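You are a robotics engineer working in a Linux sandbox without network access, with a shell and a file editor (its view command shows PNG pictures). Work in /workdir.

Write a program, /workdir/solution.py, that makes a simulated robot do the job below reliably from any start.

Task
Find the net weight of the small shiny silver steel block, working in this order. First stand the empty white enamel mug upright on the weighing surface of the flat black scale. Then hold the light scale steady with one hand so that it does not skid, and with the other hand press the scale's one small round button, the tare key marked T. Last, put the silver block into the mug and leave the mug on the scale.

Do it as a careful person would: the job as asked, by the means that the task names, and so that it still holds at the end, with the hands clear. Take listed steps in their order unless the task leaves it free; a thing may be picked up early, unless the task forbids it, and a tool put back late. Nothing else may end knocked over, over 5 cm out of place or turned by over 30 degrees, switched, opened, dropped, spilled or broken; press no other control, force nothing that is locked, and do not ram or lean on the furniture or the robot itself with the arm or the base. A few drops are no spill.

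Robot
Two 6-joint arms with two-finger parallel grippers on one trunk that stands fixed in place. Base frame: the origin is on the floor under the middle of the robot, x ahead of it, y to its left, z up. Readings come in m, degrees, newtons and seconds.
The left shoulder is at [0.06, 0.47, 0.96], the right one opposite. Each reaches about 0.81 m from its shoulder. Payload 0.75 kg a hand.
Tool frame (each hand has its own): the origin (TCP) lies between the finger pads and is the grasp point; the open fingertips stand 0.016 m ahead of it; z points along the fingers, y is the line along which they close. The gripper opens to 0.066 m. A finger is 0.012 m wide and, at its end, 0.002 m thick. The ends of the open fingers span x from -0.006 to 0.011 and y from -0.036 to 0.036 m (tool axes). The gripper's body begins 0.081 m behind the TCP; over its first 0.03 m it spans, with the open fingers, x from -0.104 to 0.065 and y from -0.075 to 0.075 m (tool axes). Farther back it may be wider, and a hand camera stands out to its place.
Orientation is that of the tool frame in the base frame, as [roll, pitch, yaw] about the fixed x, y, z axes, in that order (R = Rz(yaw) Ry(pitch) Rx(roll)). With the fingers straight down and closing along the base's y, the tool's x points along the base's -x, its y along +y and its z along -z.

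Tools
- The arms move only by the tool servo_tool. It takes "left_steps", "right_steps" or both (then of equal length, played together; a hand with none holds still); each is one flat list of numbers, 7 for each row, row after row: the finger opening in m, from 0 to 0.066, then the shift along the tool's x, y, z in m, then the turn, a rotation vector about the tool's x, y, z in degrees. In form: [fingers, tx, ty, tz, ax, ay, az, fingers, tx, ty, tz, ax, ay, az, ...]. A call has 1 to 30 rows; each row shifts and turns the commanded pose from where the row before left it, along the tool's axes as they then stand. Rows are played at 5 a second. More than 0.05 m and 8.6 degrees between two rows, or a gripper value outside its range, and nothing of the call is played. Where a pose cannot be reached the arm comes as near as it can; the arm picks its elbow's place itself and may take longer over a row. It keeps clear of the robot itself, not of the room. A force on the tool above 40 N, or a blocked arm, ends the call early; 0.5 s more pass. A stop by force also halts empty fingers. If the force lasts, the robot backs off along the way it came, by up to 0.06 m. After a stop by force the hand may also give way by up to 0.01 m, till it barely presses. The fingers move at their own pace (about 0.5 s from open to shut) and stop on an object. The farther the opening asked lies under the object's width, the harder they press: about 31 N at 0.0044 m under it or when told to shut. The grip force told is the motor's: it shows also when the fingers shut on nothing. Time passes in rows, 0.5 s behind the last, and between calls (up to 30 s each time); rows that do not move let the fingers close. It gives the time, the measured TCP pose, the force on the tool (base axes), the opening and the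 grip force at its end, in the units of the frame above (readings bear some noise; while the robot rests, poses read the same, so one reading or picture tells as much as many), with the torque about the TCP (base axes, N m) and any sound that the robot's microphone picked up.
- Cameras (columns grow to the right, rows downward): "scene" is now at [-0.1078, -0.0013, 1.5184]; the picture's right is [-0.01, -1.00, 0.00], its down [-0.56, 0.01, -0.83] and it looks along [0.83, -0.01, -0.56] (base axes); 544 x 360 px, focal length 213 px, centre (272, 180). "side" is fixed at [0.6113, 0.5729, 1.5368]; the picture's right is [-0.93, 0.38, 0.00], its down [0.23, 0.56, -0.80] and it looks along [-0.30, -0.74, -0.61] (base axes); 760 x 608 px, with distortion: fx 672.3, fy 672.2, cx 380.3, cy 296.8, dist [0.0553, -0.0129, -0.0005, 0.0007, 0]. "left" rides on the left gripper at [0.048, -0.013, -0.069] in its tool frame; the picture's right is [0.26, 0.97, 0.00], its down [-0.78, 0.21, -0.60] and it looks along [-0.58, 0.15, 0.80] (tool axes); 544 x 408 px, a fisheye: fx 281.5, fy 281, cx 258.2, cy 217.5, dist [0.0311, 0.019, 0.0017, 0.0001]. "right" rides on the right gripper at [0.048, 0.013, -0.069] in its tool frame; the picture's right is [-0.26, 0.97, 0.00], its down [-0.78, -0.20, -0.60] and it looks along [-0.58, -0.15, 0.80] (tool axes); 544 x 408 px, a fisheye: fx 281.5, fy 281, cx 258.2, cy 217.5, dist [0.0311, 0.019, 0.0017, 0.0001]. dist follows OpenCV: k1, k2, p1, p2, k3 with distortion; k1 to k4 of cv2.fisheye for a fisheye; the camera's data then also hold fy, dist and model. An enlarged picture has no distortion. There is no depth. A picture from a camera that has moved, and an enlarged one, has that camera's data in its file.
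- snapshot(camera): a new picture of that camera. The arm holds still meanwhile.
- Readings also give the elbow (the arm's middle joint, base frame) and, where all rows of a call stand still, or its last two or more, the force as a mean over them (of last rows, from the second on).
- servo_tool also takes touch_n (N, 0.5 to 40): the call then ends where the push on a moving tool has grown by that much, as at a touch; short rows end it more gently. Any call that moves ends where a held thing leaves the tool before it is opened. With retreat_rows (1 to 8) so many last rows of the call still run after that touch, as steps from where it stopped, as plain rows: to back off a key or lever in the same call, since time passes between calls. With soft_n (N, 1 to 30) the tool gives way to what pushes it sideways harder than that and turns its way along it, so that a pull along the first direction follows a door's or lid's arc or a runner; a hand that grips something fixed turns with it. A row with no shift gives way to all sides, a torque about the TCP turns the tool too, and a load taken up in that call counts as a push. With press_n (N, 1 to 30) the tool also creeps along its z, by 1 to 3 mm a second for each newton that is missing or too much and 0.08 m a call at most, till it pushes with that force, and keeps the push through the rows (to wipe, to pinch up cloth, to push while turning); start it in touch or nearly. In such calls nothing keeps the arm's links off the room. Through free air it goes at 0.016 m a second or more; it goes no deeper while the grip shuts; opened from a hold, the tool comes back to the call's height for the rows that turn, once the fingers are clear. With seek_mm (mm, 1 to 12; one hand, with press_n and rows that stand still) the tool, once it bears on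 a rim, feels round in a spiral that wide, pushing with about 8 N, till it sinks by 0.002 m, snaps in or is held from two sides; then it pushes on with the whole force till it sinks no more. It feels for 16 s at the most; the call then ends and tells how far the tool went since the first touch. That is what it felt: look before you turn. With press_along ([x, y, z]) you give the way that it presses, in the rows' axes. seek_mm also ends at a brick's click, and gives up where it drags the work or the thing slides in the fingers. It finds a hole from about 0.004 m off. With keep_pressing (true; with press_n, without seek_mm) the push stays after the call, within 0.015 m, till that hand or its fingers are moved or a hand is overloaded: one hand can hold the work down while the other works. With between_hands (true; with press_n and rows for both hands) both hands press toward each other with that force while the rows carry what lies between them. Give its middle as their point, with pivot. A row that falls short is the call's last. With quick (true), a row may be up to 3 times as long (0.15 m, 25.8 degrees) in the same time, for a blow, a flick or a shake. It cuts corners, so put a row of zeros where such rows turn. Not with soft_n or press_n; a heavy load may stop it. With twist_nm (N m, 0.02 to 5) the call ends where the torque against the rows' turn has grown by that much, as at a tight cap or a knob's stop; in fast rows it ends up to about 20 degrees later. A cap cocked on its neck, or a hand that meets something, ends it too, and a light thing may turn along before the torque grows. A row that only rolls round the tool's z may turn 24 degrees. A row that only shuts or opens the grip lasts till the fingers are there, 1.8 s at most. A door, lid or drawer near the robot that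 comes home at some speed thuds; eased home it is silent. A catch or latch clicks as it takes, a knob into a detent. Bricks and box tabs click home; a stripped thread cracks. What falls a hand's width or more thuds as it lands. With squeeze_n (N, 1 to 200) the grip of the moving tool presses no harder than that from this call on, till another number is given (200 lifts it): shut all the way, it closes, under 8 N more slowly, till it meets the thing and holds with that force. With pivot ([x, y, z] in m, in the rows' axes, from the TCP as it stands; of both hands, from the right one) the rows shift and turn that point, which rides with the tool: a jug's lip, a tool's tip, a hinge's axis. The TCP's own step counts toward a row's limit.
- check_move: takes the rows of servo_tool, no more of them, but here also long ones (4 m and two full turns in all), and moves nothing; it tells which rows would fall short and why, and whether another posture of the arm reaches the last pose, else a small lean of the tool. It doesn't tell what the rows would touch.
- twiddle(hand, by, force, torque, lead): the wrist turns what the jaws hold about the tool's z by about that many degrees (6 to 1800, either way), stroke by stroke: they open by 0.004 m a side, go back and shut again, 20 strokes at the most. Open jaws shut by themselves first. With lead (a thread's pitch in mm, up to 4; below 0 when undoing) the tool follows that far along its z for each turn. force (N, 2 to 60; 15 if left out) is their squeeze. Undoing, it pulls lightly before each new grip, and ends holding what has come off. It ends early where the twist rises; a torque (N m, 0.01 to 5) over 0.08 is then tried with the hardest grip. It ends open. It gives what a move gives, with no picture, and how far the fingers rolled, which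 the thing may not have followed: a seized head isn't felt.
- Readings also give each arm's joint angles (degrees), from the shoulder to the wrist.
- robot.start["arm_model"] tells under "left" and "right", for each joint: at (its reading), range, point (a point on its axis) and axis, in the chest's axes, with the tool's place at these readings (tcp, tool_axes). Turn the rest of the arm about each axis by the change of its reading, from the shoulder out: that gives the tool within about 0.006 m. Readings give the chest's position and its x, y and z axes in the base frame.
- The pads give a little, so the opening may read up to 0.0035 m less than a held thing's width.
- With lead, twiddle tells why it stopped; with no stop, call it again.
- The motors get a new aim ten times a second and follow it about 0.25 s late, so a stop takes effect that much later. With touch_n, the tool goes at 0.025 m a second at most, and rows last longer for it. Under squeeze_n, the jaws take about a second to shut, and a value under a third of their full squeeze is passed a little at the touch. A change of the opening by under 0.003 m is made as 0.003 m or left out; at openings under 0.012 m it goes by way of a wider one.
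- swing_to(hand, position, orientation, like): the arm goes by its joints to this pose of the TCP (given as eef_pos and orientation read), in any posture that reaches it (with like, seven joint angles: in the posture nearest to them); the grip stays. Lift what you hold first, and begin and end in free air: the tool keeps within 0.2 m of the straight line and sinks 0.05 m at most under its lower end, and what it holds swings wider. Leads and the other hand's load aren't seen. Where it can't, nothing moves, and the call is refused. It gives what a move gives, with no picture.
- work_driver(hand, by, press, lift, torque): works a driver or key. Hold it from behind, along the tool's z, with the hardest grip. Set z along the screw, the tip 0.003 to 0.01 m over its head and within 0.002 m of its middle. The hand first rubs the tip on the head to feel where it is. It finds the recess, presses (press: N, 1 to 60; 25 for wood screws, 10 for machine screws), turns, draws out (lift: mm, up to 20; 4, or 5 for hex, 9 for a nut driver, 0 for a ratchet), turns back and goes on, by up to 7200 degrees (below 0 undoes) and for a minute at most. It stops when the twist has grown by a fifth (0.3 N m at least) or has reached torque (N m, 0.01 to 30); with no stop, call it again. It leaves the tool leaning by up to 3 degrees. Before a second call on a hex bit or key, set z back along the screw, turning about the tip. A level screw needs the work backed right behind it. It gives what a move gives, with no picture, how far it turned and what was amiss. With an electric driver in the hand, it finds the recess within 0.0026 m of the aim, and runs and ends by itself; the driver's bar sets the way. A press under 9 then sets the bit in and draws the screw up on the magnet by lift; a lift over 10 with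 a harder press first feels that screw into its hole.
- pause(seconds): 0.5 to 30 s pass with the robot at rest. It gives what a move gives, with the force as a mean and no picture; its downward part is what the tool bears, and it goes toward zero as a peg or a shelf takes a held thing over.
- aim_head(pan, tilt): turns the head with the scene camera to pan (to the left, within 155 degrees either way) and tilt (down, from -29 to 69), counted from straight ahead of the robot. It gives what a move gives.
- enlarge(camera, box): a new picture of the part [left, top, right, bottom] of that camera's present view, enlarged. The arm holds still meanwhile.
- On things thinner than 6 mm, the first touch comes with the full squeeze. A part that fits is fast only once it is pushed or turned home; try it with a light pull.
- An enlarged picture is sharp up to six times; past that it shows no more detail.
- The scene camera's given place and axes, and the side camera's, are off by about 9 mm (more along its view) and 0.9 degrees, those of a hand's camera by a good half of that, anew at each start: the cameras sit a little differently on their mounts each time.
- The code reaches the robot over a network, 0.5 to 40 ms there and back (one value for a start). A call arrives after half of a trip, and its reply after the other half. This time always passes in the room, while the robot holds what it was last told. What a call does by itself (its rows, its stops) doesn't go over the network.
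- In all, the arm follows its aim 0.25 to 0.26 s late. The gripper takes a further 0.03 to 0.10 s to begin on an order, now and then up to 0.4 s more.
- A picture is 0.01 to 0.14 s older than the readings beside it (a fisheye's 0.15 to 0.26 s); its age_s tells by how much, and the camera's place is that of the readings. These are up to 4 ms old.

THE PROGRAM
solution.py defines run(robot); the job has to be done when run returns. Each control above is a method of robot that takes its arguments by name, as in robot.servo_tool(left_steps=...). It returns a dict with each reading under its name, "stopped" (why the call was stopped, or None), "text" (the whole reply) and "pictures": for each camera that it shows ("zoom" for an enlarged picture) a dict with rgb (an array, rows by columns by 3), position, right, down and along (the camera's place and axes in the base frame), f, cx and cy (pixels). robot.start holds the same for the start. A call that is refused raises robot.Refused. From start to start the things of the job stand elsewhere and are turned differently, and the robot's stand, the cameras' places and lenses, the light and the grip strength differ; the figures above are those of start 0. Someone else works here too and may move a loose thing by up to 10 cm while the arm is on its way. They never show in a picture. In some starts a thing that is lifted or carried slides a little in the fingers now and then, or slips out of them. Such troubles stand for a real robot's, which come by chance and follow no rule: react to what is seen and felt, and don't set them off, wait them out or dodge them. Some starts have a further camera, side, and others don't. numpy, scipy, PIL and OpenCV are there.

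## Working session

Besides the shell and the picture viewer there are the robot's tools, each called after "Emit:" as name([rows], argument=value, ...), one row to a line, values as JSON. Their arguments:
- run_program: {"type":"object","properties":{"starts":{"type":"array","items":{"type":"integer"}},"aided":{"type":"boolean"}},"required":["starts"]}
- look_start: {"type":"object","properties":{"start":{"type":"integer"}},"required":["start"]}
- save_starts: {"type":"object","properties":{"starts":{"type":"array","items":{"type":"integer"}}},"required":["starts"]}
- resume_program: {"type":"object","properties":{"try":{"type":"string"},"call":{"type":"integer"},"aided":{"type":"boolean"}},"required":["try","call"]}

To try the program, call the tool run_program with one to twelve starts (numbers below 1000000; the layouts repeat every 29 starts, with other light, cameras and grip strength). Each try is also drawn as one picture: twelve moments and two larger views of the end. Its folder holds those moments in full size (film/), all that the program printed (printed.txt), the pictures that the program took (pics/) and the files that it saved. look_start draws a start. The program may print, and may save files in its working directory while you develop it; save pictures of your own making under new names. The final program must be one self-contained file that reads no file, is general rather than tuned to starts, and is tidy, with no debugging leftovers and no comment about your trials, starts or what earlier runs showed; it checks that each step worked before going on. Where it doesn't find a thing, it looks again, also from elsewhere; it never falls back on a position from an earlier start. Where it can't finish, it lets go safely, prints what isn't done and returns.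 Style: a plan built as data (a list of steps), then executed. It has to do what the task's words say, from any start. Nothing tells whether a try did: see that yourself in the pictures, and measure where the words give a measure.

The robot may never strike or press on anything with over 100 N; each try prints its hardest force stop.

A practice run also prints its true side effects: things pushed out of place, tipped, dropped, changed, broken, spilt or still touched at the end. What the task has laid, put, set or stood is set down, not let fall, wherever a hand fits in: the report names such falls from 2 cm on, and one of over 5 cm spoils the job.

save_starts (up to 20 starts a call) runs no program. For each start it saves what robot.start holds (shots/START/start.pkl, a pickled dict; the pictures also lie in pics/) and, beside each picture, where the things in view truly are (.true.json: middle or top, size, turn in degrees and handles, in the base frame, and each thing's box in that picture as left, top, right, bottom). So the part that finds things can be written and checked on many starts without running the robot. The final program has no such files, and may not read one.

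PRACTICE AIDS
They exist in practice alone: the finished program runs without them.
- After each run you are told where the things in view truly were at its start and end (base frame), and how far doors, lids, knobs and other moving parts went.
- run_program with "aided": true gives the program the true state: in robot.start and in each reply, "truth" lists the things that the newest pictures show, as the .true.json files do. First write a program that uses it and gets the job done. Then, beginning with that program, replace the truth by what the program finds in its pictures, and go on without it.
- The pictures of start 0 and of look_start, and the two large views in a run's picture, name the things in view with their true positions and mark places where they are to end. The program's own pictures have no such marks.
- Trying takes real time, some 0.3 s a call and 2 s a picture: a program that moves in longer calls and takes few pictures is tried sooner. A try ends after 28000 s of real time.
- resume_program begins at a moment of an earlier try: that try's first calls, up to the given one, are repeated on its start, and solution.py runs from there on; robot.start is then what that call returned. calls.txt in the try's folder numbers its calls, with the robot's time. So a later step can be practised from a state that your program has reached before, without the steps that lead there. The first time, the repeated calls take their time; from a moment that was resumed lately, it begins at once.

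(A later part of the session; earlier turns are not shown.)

```bash
cd /workdir && ls && wc -l src/*.py && cat mk
```

```text
cal.py
counter
data.py
dev.py
e1.py
e2.py
e3.py
e4.py
e5.py
e6.py
e7.py
e8.py
exp2.py
explib.py
hm.py
kin.py
lag.py
lagstat.py
layouts.png
lib.py
mk
mont.py
pics
pv.py
runs
shots
solution.py
src
start0
t1.py
t2.py
t3.py
t4.py
t5.py
tr.py
truth.py
v0.py
v1.py
v2.py
v3.py
v4.py
v5.py
v6.py
v7.py
vcore.py
zm.py
  359 src/p1_vision.py
  241 src/p2_arm.py
  263 src/p3_bench.py
  328 src/p4_job.py
 1191 total
#!/bin/bash
cd /workdir; cat src/p[0-9]_*.py > lib.py
if [ "$1" = final ]; then cp lib.py solution.py; else cat lib.py dev.py $2 > solution.py; fi
python3 -c "import solution" && wc -l lib.py
```

```bash
cd /workdir && cat src/p1_vision.py
```

```text
"""Weighs a steel block in a mug: mug onto the scale, hold the scale and tare it, block into the mug.

The head camera finds the things roughly; the hand that is about to touch one measures it again with
its own camera. Hand poses are chosen by search against a model of the arms and of the bench.
Lengths are in metres and angles in radians, in the base frame unless said otherwise.
"""
from collections import Counter, namedtuple
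from copy import copy
from itertools import dropwhile

import cv2
import numpy as np
from scipy.ndimage import distance_transform_edt, gaussian_filter1d, map_coordinates
from scipy.spatial import cKDTree
from scipy.spatial.transform import Rotation

UP = np.array([0.0, 0.0, 1.0])
DEG = np.pi / 180
BENCH_Z = 0.90
WORK_MIDDLE = np.array([0.48, 0.05, BENCH_Z])
WORK_SPAN = (0.26, 0.42)

# A thing's own frame lies in the middle of its top; the mug's x points along its handle.
SCALE_SIZE = np.array([0.17, 0.22, 0.018])
SCALE_PAN = np.array([0.0, 0.018, 0.0])
SCALE_KEY = np.array([0.055, -0.086, 0.003])
SCALE_DISPLAY = np.array([0.0, -0.086, 0.0003])
MUG_OUTER, MUG_INNER, MUG_HEIGHT, MUG_DEPTH = 0.043, 0.039, 0.08, 0.0765
BLOCK_SIZES = ((0.04, 0.03, 0.015), (0.04, 0.015, 0.03), (0.03, 0.015, 0.04))


class Setback(Exception):
    """A step did not go as intended and has to be tried anew."""


# ---------------------------------------------------------------------------------------- geometry

def turn(vector):
    return Rotation.from_rotvec(vector).as_matrix()


def turn_of(matrix):
    return Rotation.from_matrix(matrix).as_rotvec()


def unit(v):
    return v / (np.linalg.norm(v, axis=-1, keepdims=True) + 1e-12)


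def ray(angle):
    return np.stack([np.cos(angle), np.sin(angle), np.zeros_like(angle)], axis=-1)


def bearing(v):
    return np.arctan2(v[..., 1], v[..., 0])


def angle_between(a, b):
    return np.arccos(np.clip((a * b).sum(axis=-1), -1, 1))


def apart(a, b):
    """The distance between points as seen from above."""
    return np.linalg.norm((a - b)[..., :2], axis=-1)


class Pose:
    """A place and three axes, or a stack of them."""

    def __init__(self, p=(0, 0, 0), R=np.eye(3)):
        self.p, self.R = np.array(p, float), np.array(R, float)

    def __call__(self, points):
        moved = np.asarray(points) @ np.swapaxes(self.R, -1, -2)
        return moved + (self.p[:, None] if self.p.ndim == 2 and moved.ndim == 3 else self.p)

    def __mul__(self, other):
        return Pose(self(other.p), self.R @ other.R)

    def __getitem__(self, index):
        return Pose(self.p[index], self.R[index])

    def inverse(self):
        return Pose(-self.R.T @ self.p, self.R.T)

    def shifted(self, by):
        return Pose(self.p + by, self.R)

    def nudged(self, x):
        return Pose(self.p + x[:3], turn(x[3:]) @ self.R)

    @property
    def yaw(self):
        return bearing(self.R[..., 0])


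def level(p, yaw):
    return Pose(p, turn(UP * yaw))


def anchored(R, anchor, target):
    """The pose with axes R whose own point anchor lies at target."""
    return Pose(target - (R @ np.asarray(anchor)[..., None])[..., 0], R)


def combinations(*axes):
    """Every combination of the axes' values, as one flat array for each axis."""
    return [grid.ravel() for grid in np.meshgrid(*axes, indexing="ij")]


def lattice(*axes):
    return np.stack(np.meshgrid(*axes, indexing="ij"), axis=-1)


def box_points(low, high, counts=(2, 2, 2)):
    return lattice(*map(np.linspace, np.broadcast_to(low, 3), high, counts)).reshape(-1, 3)


def box_distance(local, middle, half):
    q = np.abs(local - middle) - half
    return np.linalg.norm(np.maximum(q, 0), axis=-1) + np.minimum(q.max(axis=-1), 0)


# ------------------------------------------------------------------------------------------ vision

# An outline of a model: a step (sign 1: higher outside, -1: higher inside) or a ridge (sign 0) of at
# least the given contrast in one of a view's maps.
Edge = namedtuple("Edge", "channel sign contrast points outward along")
Kind = namedtuple("Kind", "name size edges yaws step")
Fit = namedtuple("Fit", "pose share count covariance")


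def rounded_box(length, width, radius, step, middle=(0, 0, 0)):
    """Points on a level rounded rectangle, with their outward and running directions."""
    points, outward = [], []
    corners = np.array([[1, 1, 0], [-1, 1, 0], [-1, -1, 0], [1, -1, 0]]) * [length / 2 - radius, width / 2 - radius, 0]
    for i, corner in enumerate(corners):
        side = corners[(i + 1) % 4] - corner
        on_arc, on_side = int(radius * np.pi / 2 / step), int(np.linalg.norm(side) / step)
        places = [(i + (k + 0.5) / on_arc, 0) for k in range(on_arc)]
        places += [(i + 1, (k + 1) / (on_side + 1)) for k in range(on_side)]
        for quarters, part in places:
            outward.append(ray(quarters * np.pi / 2))
            points.append(corner + part * side + radius * outward[-1])
    return np.array(points) + middle, np.array(outward), np.cross(UP, outward)


def block_kind(size, channel, sign):
    outline = Edge(channel, sign, 0.03, *rounded_box(size[0] - 0.0006, size[1] - 0.0006, 0, 0.003))
    return Kind("block", np.array(size), [outline], np.arange(0, 180, 10) * DEG, 0.0015)


SCALE = Kind("scale", SCALE_SIZE,
             [Edge("warm", 1, 0.03, *rounded_box(0.168, 0.218, 0.02, 0.004, (0, 0, -0.0015))),
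              Edge("light", -1, 0.03, *rounded_box(0.0602, 0.0242, 0, 0.003, SCALE_DISPLAY))],
             np.arange(0, 180, 4) * DEG, 0.004)
MUG = Kind("mug", np.array([2 * MUG_OUTER, 2 * MUG_OUTER, MUG_HEIGHT]),
           [Edge("blue", 0, 0.02, *rounded_box(0.086, 0.086, MUG_OUTER, 0.003))], np.zeros(1), 0.002)
BLOCKS_ON_BENCH = [block_kind(size, "dull", 1) for size in BLOCK_SIZES]
BLOCKS_ON_SCALE = [block_kind(size, "light", -1) for size in BLOCK_SIZES]


def camera_of(picture):
    return Pose(picture["position"], np.column_stack([picture[axis] for axis in ("right", "down", "along")]))


class View:
    """A picture as maps that bring out the things: tops that mirror the ceiling are less warm than wood."""

    def __init__(self, picture, camera):
        self.lens, self.camera = picture, camera
        rgb = cv2.GaussianBlur(picture["rgb"].astype(np.float32), (0, 0), 0.8) + 8
        red, green, blue = np.moveaxis(rgb, -1, 0)
        warm, light = np.log(red / blue), rgb.mean(axis=2) / 255
        self.maps = {"warm": warm, "light": light, "dull": warm - 0.2 * light, "red": np.log(red / green),
                     "blue": np.log(2 * blue / (red + green)), "clear": np.ones_like(red)}

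    def copy(self):
        twin = copy(self)
        twin.maps = {**self.maps, "clear": self.maps["clear"].copy()}
        return twin

    def project(self, points):
        x, y, z = np.moveaxis((np.asarray(points) - self.camera.p) @ self.camera.R, -1, 0)
        lens = self.lens
        if lens.get("model") == "fisheye":
            r = np.hypot(x, y) + 1e-12
            angle = np.arctan2(r, z)
            gain = angle * np.polyval([*lens["dist"][3::-1], 1.0], angle ** 2) / r
        else:
            gain = 1 / np.maximum(z, 1e-3)
        return np.stack([lens["cx"] + lens["f"] * x * gain, lens["cy"] + lens.get("fy", lens["f"]) * y * gain], axis=-1)

    def sample(self, channel, pixels):
        """A map's values at a two-dimensional array of pixels; NaN where the view is hidden."""
        u, v = np.moveaxis(np.clip(pixels - 0.5, -1e4, 1e4).astype(np.float32), -1, 0)
        values, clear = (cv2.remap(self.maps[name], u, v, cv2.INTER_LINEAR) for name in (channel, "clear"))
        return np.where(clear > 0.99, values, np.nan)

    def at(self, channel, points):
        return self.sample(channel, self.project(points))

    def hide(self, points):
        """Leaves out the part of the picture that the hull of these points covers."""
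        hull = cv2.convexHull(np.clip(self.project(points), -1e4, 1e4).astype(np.int32))
        cv2.fillConvexPoly(self.maps["clear"], hull, 0)
        cv2.polylines(self.maps["clear"], [hull], True, 0, 5)


def agreement(edge, inner, on, outer):
    """How well samples across an edge agree with it, from 0 to 1; hidden ones count a little."""
    contrast = edge.sign * (outer - inner) if edge.sign else on - np.maximum(inner, outer)
    return np.nan_to_num(np.clip(contrast / (4 * edge.contrast), 0, 1), nan=0.25)


def likely_poses(view, kind, middle, span, yaws):
    """The level poses around middle at which the kind's outline matches the picture best."""
    edge, step = kind.edges[0], kind.step
    pad = int(np.linalg.norm(edge.points, axis=1).max() / step) + 4
    rows, columns = (int(s / step) for s in span)
    ground = middle + step * lattice(np.arange(-rows - pad, rows + pad + 1),
                                     np.arange(-columns - pad, columns + pad + 1), [0])[:, :, 0]
    plan = view.at(edge.channel, ground + UP * edge.points[0, 2])

    def window(offset):
        i, j = np.round(offset[:2] / step).astype(int) + pad
        return plan[i:i + 2 * rows + 1, j:j + 2 * columns + 1]

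    every = slice(None, None, len(edge.points) // 50 + 1)
    scores = np.array([
        sum(agreement(edge, *(window(point + k * step * out) for k in (-2, 0, 2)))
            for point, out in zip(edge.points[every] @ R.T, edge.outward[every] @ R.T))
        for R in (turn(UP * yaw) for yaw in yaws)])
    for _ in range(3):
        k, i, j = np.unravel_index(scores.argmax(), scores.shape)
        yield level(ground[i + pad, j + pad], yaws[k])
        scores[:, max(i - 6, 0):i + 7, max(j - 6, 0):j + 7] = 0


def trace(view, edge, pose, reach):
    """Seeks the edge up to reach pixels to either side of where the pose puts it."""
    pixels = view.project(pose(edge.points))
    run = unit(view.project(pose(edge.points + 1e-4 * edge.along)) - pixels)
    normal = run[:, ::-1] * [1, -1]
    out = view.project(pose(edge.points + 1e-4 * edge.outward)) - pixels
    normal *= np.sign((out * normal).sum(axis=1))[:, None]
    steps = np.arange(-reach - 3, reach + 3.1, 0.5)
    across = pixels[:, None] + steps[:, None] * normal[:, None]
    profile = np.mean([view.sample(edge.channel, across + k * run[:, None]) for k in (-1.5, 0, 1.5)], axis=0)
    if edge.sign:
        response = 2 * edge.sign * gaussian_filter1d(profile, 1.5, axis=1, order=1, truncate=3)
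    else:
        response = gaussian_filter1d(profile, 3, axis=1, truncate=2) - gaussian_filter1d(profile, 8, axis=1, truncate=1.5)
    visible = np.isfinite(response[:, len(steps) // 2])
    response = np.nan_to_num(response)
    rated = response * (np.abs(steps) <= reach) / (1 + (steps / reach) ** 2)
    best = np.clip(rated.argmax(axis=1), 1, len(steps) - 2)
    a, b, c = (response[np.arange(len(pixels)), best + k] for k in (-1, 0, 1))
    offset = steps[best] + 0.25 * np.clip((c - a) / np.maximum(2 * b - a - c, 1e-9), -1, 1)
    return pixels + offset[:, None] * normal, normal, visible & (b > edge.contrast), visible


def fit(view, edges, pose, spread, reaches=(12, 8, 5, 3, 3)):
    """Moves a model onto its edges in the picture; spread tells how unsure its six freedoms are."""
    x, spread = np.zeros(6), np.array(spread, float)
    points = np.vstack([edge.points for edge in edges])
    for reach in reaches:
        target, normal, found, visible = map(np.concatenate, zip(*(trace(view, e, pose.nudged(x), reach) for e in edges)))

        def miss(x):
            return ((view.project(pose.nudged(x)(points)) - target) * normal).sum(axis=1)

        for _ in range(4):
            r = miss(x)
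            J = np.column_stack([(miss(x + 1e-5 * d) - r) / 1e-5 for d in np.eye(6)])
            weight = found / (1 + (r / (0.3 * reach)) ** 2) ** 2
            H = J.T @ (J * weight[:, None]) + np.diag(spread ** -2)
            x -= np.linalg.solve(H, J.T @ (weight * r) + x / spread ** 2)
    count = (found & (np.abs(miss(x)) < 1.5)).sum()
    return Fit(pose.nudged(x), count / max(visible.sum(), 1), count, np.linalg.inv(H))


def best_fit(view, kind, poses, spread):
    """The best fit of a kind's outline from these poses, if enough of it shows to fix its place."""
    fits = []
    for pose in poses:
        pixels = np.ptp(view.project(pose(np.eye(3) * (2 * kind.step + 0.1 * spread[3]))), axis=0).max()
        found = fit(view, kind.edges[:1], pose, spread, np.geomspace(np.clip(pixels, 4, 24), 3, 5).round())
        if found.share > 0.6 and found.count >= 20 and np.trace(found.covariance[:2, :2]) < 0.004 ** 2:
            fits.append(found)
    return max(fits, key=lambda f: f.share * f.count, default=None)


def locate(view, kind, middle, span, rise=0.002, tilt=0.002):
    """Seeks a thing, turned any way, whose top lies around middle; rise and tilt are the doubts about that top."""
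    return best_fit(view, kind, likely_poses(view, kind, middle, span, kind.yaws), [0.02, 0.02, rise, tilt, tilt, 0.1])


def relocate(view, kind, known, tilt):
    """Seeks a thing near its known pose."""
    yaws = known.yaw + kind.yaws[:3] - kind.yaws[:3].mean()
    poses = [known, *likely_poses(view, kind, known.p, (0.035, 0.035), yaws)]
    return best_fit(view, kind, poses, [0.02, 0.02, 0.004, tilt, tilt, 0.02 + tilt])


def display_evidence(view, scale):
    """How much the picture speaks for the bright display lying where this pose of the scale puts it."""
    edge = SCALE.edges[1]
    face = np.nan_to_num(view.at("light", scale(edge.points - 0.003 * edge.outward)[None]), nan=0.3)
    found = fit(view, [edge], scale, [0.002, 0.002, 1e-4, 1e-3, 1e-3, 0.01], (6, 3))
    return (found.count / len(edge.points)) ** 2 + 0.2 * np.percentile(face, 30)


def mark_bench(view):
    """Adds two maps to a view from above: the bare wood, and the bulky things on it that are not hidden."""
    maps = view.maps
    ground = WORK_MIDDLE + lattice(np.arange(-0.12, 0.15, 0.01), np.arange(-0.35, 0.35, 0.01), [0])[:, :, 0]
    warm, red, light = (np.nanmedian(view.at(name, ground)) for name in ("warm", "red", "light"))
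    wood = (maps["warm"] > 0.55 * warm) & (np.abs(maps["red"] - red / warm * maps["warm"]) < 0.12)
    wood &= maps["light"] > 0.4 * light
    outline = max(cv2.findContours(wood.astype(np.uint8), cv2.RETR_EXTERNAL, cv2.CHAIN_APPROX_SIMPLE)[0], key=cv2.contourArea)
    top = cv2.erode(cv2.fillConvexPoly(np.zeros(wood.shape, np.uint8), cv2.convexHull(outline), 1), np.ones((7, 7)))
    foreign = cv2.morphologyEx(top * (~wood & (maps["clear"] > 0)), cv2.MORPH_OPEN, np.ones((5, 5)))
    _, labels, stats, _ = cv2.connectedComponentsWithStats(foreign)
    block_area = cv2.contourArea(cv2.convexHull(view.project(WORK_MIDDLE + box_points(0, [0.06, 0.06, 0.02])).astype(np.float32)))
    maps["wood"] = wood.astype(np.float32)
    maps["bulky"] = (foreign * (stats[labels, cv2.CC_STAT_AREA] > block_area)).astype(np.float32)


def handle_bearing(view, rim):
    """The direction in which the handle, less warm than what lies behind it, leaves the mug."""
    bearings = np.arange(0, 360, 4) * DEG
    arch = np.array([[0.052, 0, -0.012], [0.058, 0, -0.012], [0.064, 0, -0.015], [0.069, 0, -0.021], [0.072, 0, -0.028]])
    middle, left, right = (view.at("warm", [level(rim, b)(arch + [0, y, 0]) for b in bearings]) for y in (0, 0.014, -0.014))
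    contrast = np.nan_to_num(np.clip((left + right) / 2 - middle, -0.05, 0.2)).mean(axis=1)
    return bearings[gaussian_filter1d(contrast, 1, mode="wrap").argmax()]


def finger_edge(opening):
    """The silhouette of both fingers' ends for the hand's own camera, in the tool frame."""
    lines = []
    for s in (1, -1):
        front, back = [0.0085, s * (opening / 2 + 0.0014), 0.016], [-0.0014, s * opening / 2, 0.016]
        for start, along, outward, lengths in (
                (front, [0.198, s * 0.445, -1], [0, s, 0.4], np.linspace(0.002, 0.04, 20)),
                (back, [-0.379, s * 0.108, -1], [-1, -s, 0.3], np.linspace(0.002, 0.04, 20)),
                (back, [1, 0, 0], [0, 0, 1], np.linspace(0.002, 0.008, 5))):
            lines += [(start + d * np.array(along), outward, along) for d in lengths]
    return Edge("light", 1, 0.04, *np.swapaxes(lines, 0, 1))


def fit_mount(picture, mount, opening):
    """The camera's true place in the tool frame, from where it sees the fingers."""
    view, edge = View(picture, mount), finger_edge(opening)
    shifts = lattice(*[np.arange(-0.018, 0.0181, 0.0015)] * 3).reshape(-1, 1, 3)
    inner, outer = (view.at("light", (edge.points + k * edge.outward)[::2] + shifts) for k in (-0.001, 0.001))
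    best = shifts[agreement(edge, inner, None, outer).sum(axis=1).argmax(), 0]
    found = fit(view, [edge], Pose(best), [0.003] * 3 + [0.006] * 3, (8, 6, 4, 3))
    return found._replace(pose=found.pose.inverse() * mount)
```

```bash
cd /workdir && cat src/p2_arm.py
```

```text
# -------------------------------------------------------------------------------------------- arms

SHOULDERS = {"left": np.array([0.06, 0.47, 0.96]), "right": np.array([0.06, -0.47, 0.96])}
UPPER_ARM, FOREARM, HAND, REACH = 0.3059, 0.30, 0.20, 0.600
WIDE, FULL_SQUEEZE = 0.066, 200
TIP = np.array([0.0035, 0.0, 0.016])
TRAVEL_Z = 1.06
HAND_BODY = np.vstack([
    box_points((-0.03, -0.075, -0.11), (0.03, 0.075, -0.075), (3, 7, 2)),       # the fingers' rail
    box_points((0.045, -0.03, -0.11), (0.065, 0.03, -0.075), (2, 3, 2)),        # the camera
    box_points((-0.104, -0.025, -0.15), (-0.05, 0.025, -0.085), (3, 3, 3)),     # the bracket opposite it
    box_points((-0.035, -0.035, -0.23), (0.035, 0.035, -0.14), (3, 3, 3))])     # the wrist

# Angles run from the base's swing over shoulder, elbow, forearm twist and wrist bend to the tool's roll.
Posture = namedtuple("Posture", "angles wrist elbow axes stretch")


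def ramp(value, easy, limit):
    """A cost that is nil up to easy, one at the limit and endless past it."""
    part = (value - easy) / (limit - easy)
    return np.where(part > 1, np.inf, np.maximum(part, 0) ** 2)


def attitude(heading, pitch=0.0, bank=0.0):
    """Tool axes with the fingers down and the camera behind them, then leaned ahead and aside."""
    angles = np.stack(np.broadcast_arrays(heading, -pitch, bank), axis=-1)
    return Rotation.from_euler("ZYX", angles).as_matrix() * [-1, 1, -1]


def finger_points(opening, count=10):
    """Points on the edges of the two fingers, in the tool frame."""
    d = 0.07 * np.linspace(0, 1, count) ** 1.3
    front, back, thickness = 0.0085 + 0.198 * d, -0.0014 - 0.379 * d, 0.0014 + np.minimum(0.445 * d, 0.03)
    edges = [(front, 0), (back, 0.108 * d), (front, thickness), (back, thickness)]
    return np.array([np.vstack([np.column_stack(np.broadcast_arrays(x, s * (opening / 2 + y), TIP[2] - d))
                                for x, y in edges]) for s in (1, -1)])


def backed_off(pose, distance):
    """The pose that far back on the way in, which runs between the vertical and the fingers."""
    return pose.shifted(distance * unit(UP - pose.R[..., 2]))


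class Arm:
    """One arm. Its readings come from the motors, so poses are corrected by the joint offsets learnt from pictures."""

    def __init__(self, robot, side):
        self.robot, self.side, self.shoulder = robot, side, SHOULDERS[side]
        self.clicks = 0
        self.take(robot.start)
        self.aim, self.opening, self.squeeze = self.reading, self.width, FULL_SQUEEZE
        self.offsets, self.doubt = np.zeros(5), np.diag(np.array([0.7, 2.5, 2, 2, 3]) * DEG) ** 2
        picture = robot.start["pictures"][side]
        self.mount = Fit(self.reading.inverse() * camera_of(picture), 0, 0, None)
        self.calibrate(picture)
        self.home = Pose(self.shoulder + [0.19, 0, 0.2], attitude(0.0))

    def take(self, reply):
        angles = Rotation.from_euler("xyz", reply[self.side + "_orientation"], degrees=True)
        self.reading, self.width = Pose(reply[self.side + "_eef_pos"], angles.as_matrix()), reply[self.side + "_width"]
        self.clicks += "click" in reply["text"].partition("heard")[2]

    # The model; it takes one pose or a stack of them.

    def posture(self, pose):
        wrist = pose.p - HAND * pose.R[..., 2]
        span = wrist - self.shoulder
        stretch = np.linalg.norm(span, axis=-1)
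        fold = np.arccos(np.clip((stretch ** 2 - UPPER_ARM ** 2 - FOREARM ** 2) / (2 * UPPER_ARM * FOREARM), -1, 1))
        lean = angle_between(unit(span), UP) - np.arctan2(FOREARM * np.sin(fold), UPPER_ARM + FOREARM * np.cos(fold))
        forearm = Rotation.from_euler("ZY", np.stack([bearing(span), lean + fold], axis=-1)).as_matrix()
        hand = np.swapaxes(forearm, -1, -2) @ pose.R
        angles = [bearing(span), lean, fold, bearing(hand[..., 2]), angle_between(hand[..., 2], UP),
                  np.arctan2(hand[..., 2, 1], -hand[..., 2, 0])]
        hinge = unit(np.cross(forearm[..., 2], pose.R[..., 2]))
        axes = np.stack(np.broadcast_arrays(UP, forearm[..., 1], forearm[..., 2], hinge, pose.R[..., 2]), axis=-1)
        return Posture(np.stack(angles, axis=-1), wrist, wrist - FOREARM * forearm[..., 2], axes, stretch)

    def pose_at(self, angles):
        swing, lean, fold, *hand = angles
        upper, forearm = (Rotation.from_euler("ZY", [swing, pitch]).as_matrix() for pitch in (lean, lean + fold))
        R = forearm @ Rotation.from_euler("ZYZ", hand).as_matrix()
        return Pose(self.shoulder + UPPER_ARM * upper[:, 2] + FOREARM * forearm[:, 2] + HAND * R[:, 2], R)

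    @property
    def pose(self):
        return Pose(self.reading.p, turn(self.posture(self.reading).axes @ self.offsets) @ self.reading.R)

    @property
    def camera(self):
        return self.pose * self.mount.pose

    def command_for(self, pose):
        return Pose(pose.p, turn(-self.posture(pose).axes @ self.offsets) @ pose.R)

    def neutral(self, place):
        return attitude(bearing(place - self.shoulder))

    def deflection(self, pose):
        """The turn from the attitude in which the wrist is not twisted; paths are straight in it."""
        return turn_of(np.swapaxes(self.neutral(pose.p), -1, -2) @ pose.R)

    def within_reach(self, pose):
        span = pose.p - HAND * pose.R[..., 2] - self.shoulder
        flat = span * [1, 1, 0]
        excess = np.linalg.norm(flat, axis=-1) - np.sqrt(np.maximum(REACH ** 2 - span[..., 2] ** 2, 0.01))
        return pose.shifted(-unit(flat) * np.maximum(excess, 0)[..., None])

    def strain(self, pose):
        """How near the pose is to the ends of the joints' ranges."""
        command = self.command_for(pose)
        joints = self.posture(command)
        twist, bend, roll = np.abs(np.moveaxis(joints.angles[..., 3:], -1, 0)) / DEG
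        roll = np.maximum(roll, np.linalg.norm(self.deflection(command), axis=-1) / DEG)
        return (2 * ramp(joints.stretch, 0.53, REACH - 0.002) + ramp(joints.stretch, 0.32, 0.2)
                + ramp(bend, 105, 122) + ramp(bend, 30, 10) + ramp(twist, 40, 100) + ramp(roll, 90, 165))

    def shape(self, pose, opening):
        """Points on the fingers, and on the rest of the hand and the forearm."""
        joints = self.posture(pose)
        line = np.moveaxis(np.linspace(joints.wrist, joints.elbow, 7), 0, -2)
        forearm = [line + 0.035 * side[..., None, :] for side in (UP, -UP, joints.axes[..., 1], -joints.axes[..., 1])]
        return pose(finger_points(opening).reshape(-1, 3)), np.concatenate([pose(HAND_BODY), *forearm], axis=-2)

    # Looking.

    def calibrate(self, picture):
        if self.width > WIDE - 0.002 and self.mount.share < 0.9:
            self.mount = max(self.mount, fit_mount(picture, self.mount.pose, self.width), key=lambda f: f.count)

    def view(self):
        self.take(self.robot.pause(seconds=0.5))
        picture = self.robot.snapshot(camera=self.side)["pictures"][self.side]
        self.calibrate(picture)
        view = View(picture, self.camera)
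        for finger in finger_points(self.width):
            view.hide(self.pose(finger))
        return view

    def lean_doubt(self):
        axes = self.posture(self.reading).axes
        return np.sqrt(np.diag(axes @ self.doubt @ axes.T)[:2].max()) + 0.3 * DEG

    def learn_lean(self, seen, yaw):
        """Updates the joint offsets from the fit of a level thing of known yaw; slanted sights count less."""
        axes = self.posture(self.reading).axes
        slant = np.sin(angle_between(unit(self.camera.p - seen.pose.p), UP))
        noise = 2 * seen.covariance[3:, 3:] + np.diag(np.array([0.3, 0.3, 1.5]) * DEG + 1.5 * DEG * slant ** 2) ** 2
        gain = self.doubt @ axes.T @ np.linalg.inv(axes @ self.doubt @ axes.T + noise)
        self.offsets += gain @ turn_of(turn(UP * yaw) @ seen.pose.R.T)
        self.doubt -= gain @ axes @ self.doubt

    # Moving.

    def between(self, start, goal, pace):
        """Commands from start to goal, at most pace and 7 degrees apart."""
        def at(parts):
            places = start.p + parts[:, None] * (goal.p - start.p)
            turns = self.deflection(start) + parts[:, None] * (self.deflection(goal) - self.deflection(start))
            return self.within_reach(Pose(places, self.neutral(places) @ turn(turns)))

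        parts = np.linspace(0, 1, 101)
        fine = at(parts)
        moves = np.linalg.norm(np.diff(fine.p, axis=0), axis=1) / pace
        turns = np.linalg.norm(turn_of(fine.R[1:] @ np.swapaxes(fine.R[:-1], 1, 2)), axis=1) / (7 * DEG)
        effort = np.cumsum([0, *np.maximum(moves, turns) + 1e-9])
        return list(at(np.interp(np.linspace(0, effort[-1], int(effort[-1]) + 2)[1:], effort, parts)))

    def play(self, commands, **options):
        for first in range(0, len(commands), 30):
            rows = []
            for command in commands[first:first + 30]:
                step, self.aim = self.aim.inverse() * command, command
                rows += [self.opening, *step.p, *turn_of(step.R) / DEG]
            reply = self.robot.servo_tool(**{self.side + "_steps": [float(v) for v in rows]}, **options)
            self.take(reply)
            if reply["stopped"]:
                self.aim = self.reading
                raise Setback(f"the {self.side} arm was stopped: {reply['stopped']}")

    def go(self, *stations, pace=0.04):
        """Moves the command through the stations, with a short halt at each so as not to cut corners."""
        commands = []
        for station in stations:
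            commands += commands[-1:] * 2 + self.between((commands or [self.aim])[-1], station, pace)
        self.play(commands)

    def raised(self, pose):
        lowest = min(points[:, 2].min() for points in self.shape(pose, WIDE))
        return pose.shifted(UP * max(TRAVEL_Z - lowest, 0))

    def travel(self, goal, opening=None, pace=0.04):
        """Goes up, across above everything and down to the goal."""
        self.opening = self.opening if opening is None else opening
        self.go(self.raised(self.aim), self.raised(self.command_for(goal)), pace=pace)
        self.nudge(goal, pace)

    def nudge(self, goal, pace=0.012):
        """Moves to a near goal, allowing for how each soft joint trails its command in the way that it has to turn."""
        wanted, now, aimed = (self.posture(pose).angles for pose in (self.within_reach(self.command_for(goal)), self.reading, self.aim))
        lag, lever = aimed - now, apart(self.reading.p, self.shoulder)
        forward = np.maximum(lag, np.array([0.1, -0.5, 0, 0.1, 0.1, 0.1]) * DEG)
        backward = np.minimum(lag, np.array([-0.1, -3.3 * lever, -0.7, -0.1, -0.2, -0.1]) * DEG)
        lag = np.select([wanted - now > 0.1 * DEG, wanted - now < -0.1 * DEG], [forward, backward], lag)
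        taut = self.between(self.aim, self.pose_at(now + lag), 0.04)
        self.play(taut + self.between(taut[-1], self.pose_at(wanted + lag), pace))

    @property
    def touching(self):
        """The arm hangs below its command unless something bears it."""
        return self.reading.p[2] - self.aim.p[2] > 0.003

    def approach(self, goal, stages=(0.025, 0.01, 0.003, 0)):
        """Creeps up to the goal until it is there or touches something; returns the height that it lacks."""
        for stage in stages:
            station = backed_off(goal, stage)
            for _ in range(2 if stage else 5):
                if np.linalg.norm(station(TIP) - self.pose(TIP)) < 0.0015 + 0.25 * stage or self.touching:
                    break
                self.nudge(station)
        return (self.pose(TIP) - goal(TIP))[2]

    def grip(self, opening, squeeze=FULL_SQUEEZE):
        options = {} if squeeze == self.squeeze else {"squeeze_n": squeeze}
        self.opening, self.squeeze = opening, squeeze
        self.play([self.aim] * (3 if squeeze == FULL_SQUEEZE else 7), **options)

    def park(self):
        """Withdraws to beside the shoulder, where the head's view of the bench is free."""
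        if self.aim is self.home:
            return
        if self.aim.p[2] < TRAVEL_Z + 0.05:
            self.go(backed_off(self.aim, 0.05), pace=0.02)
            self.opening = WIDE
            self.go(self.raised(self.aim), self.home)
        angles = Rotation.from_matrix(self.home.R).as_euler("xyz", degrees=True)
        self.take(self.robot.swing_to(hand=self.side, position=self.home.p.tolist(), orientation=angles.tolist(),
                                      like=[0, 0, 0, 70, 0, 110, 0]))
        self.aim = self.home
```

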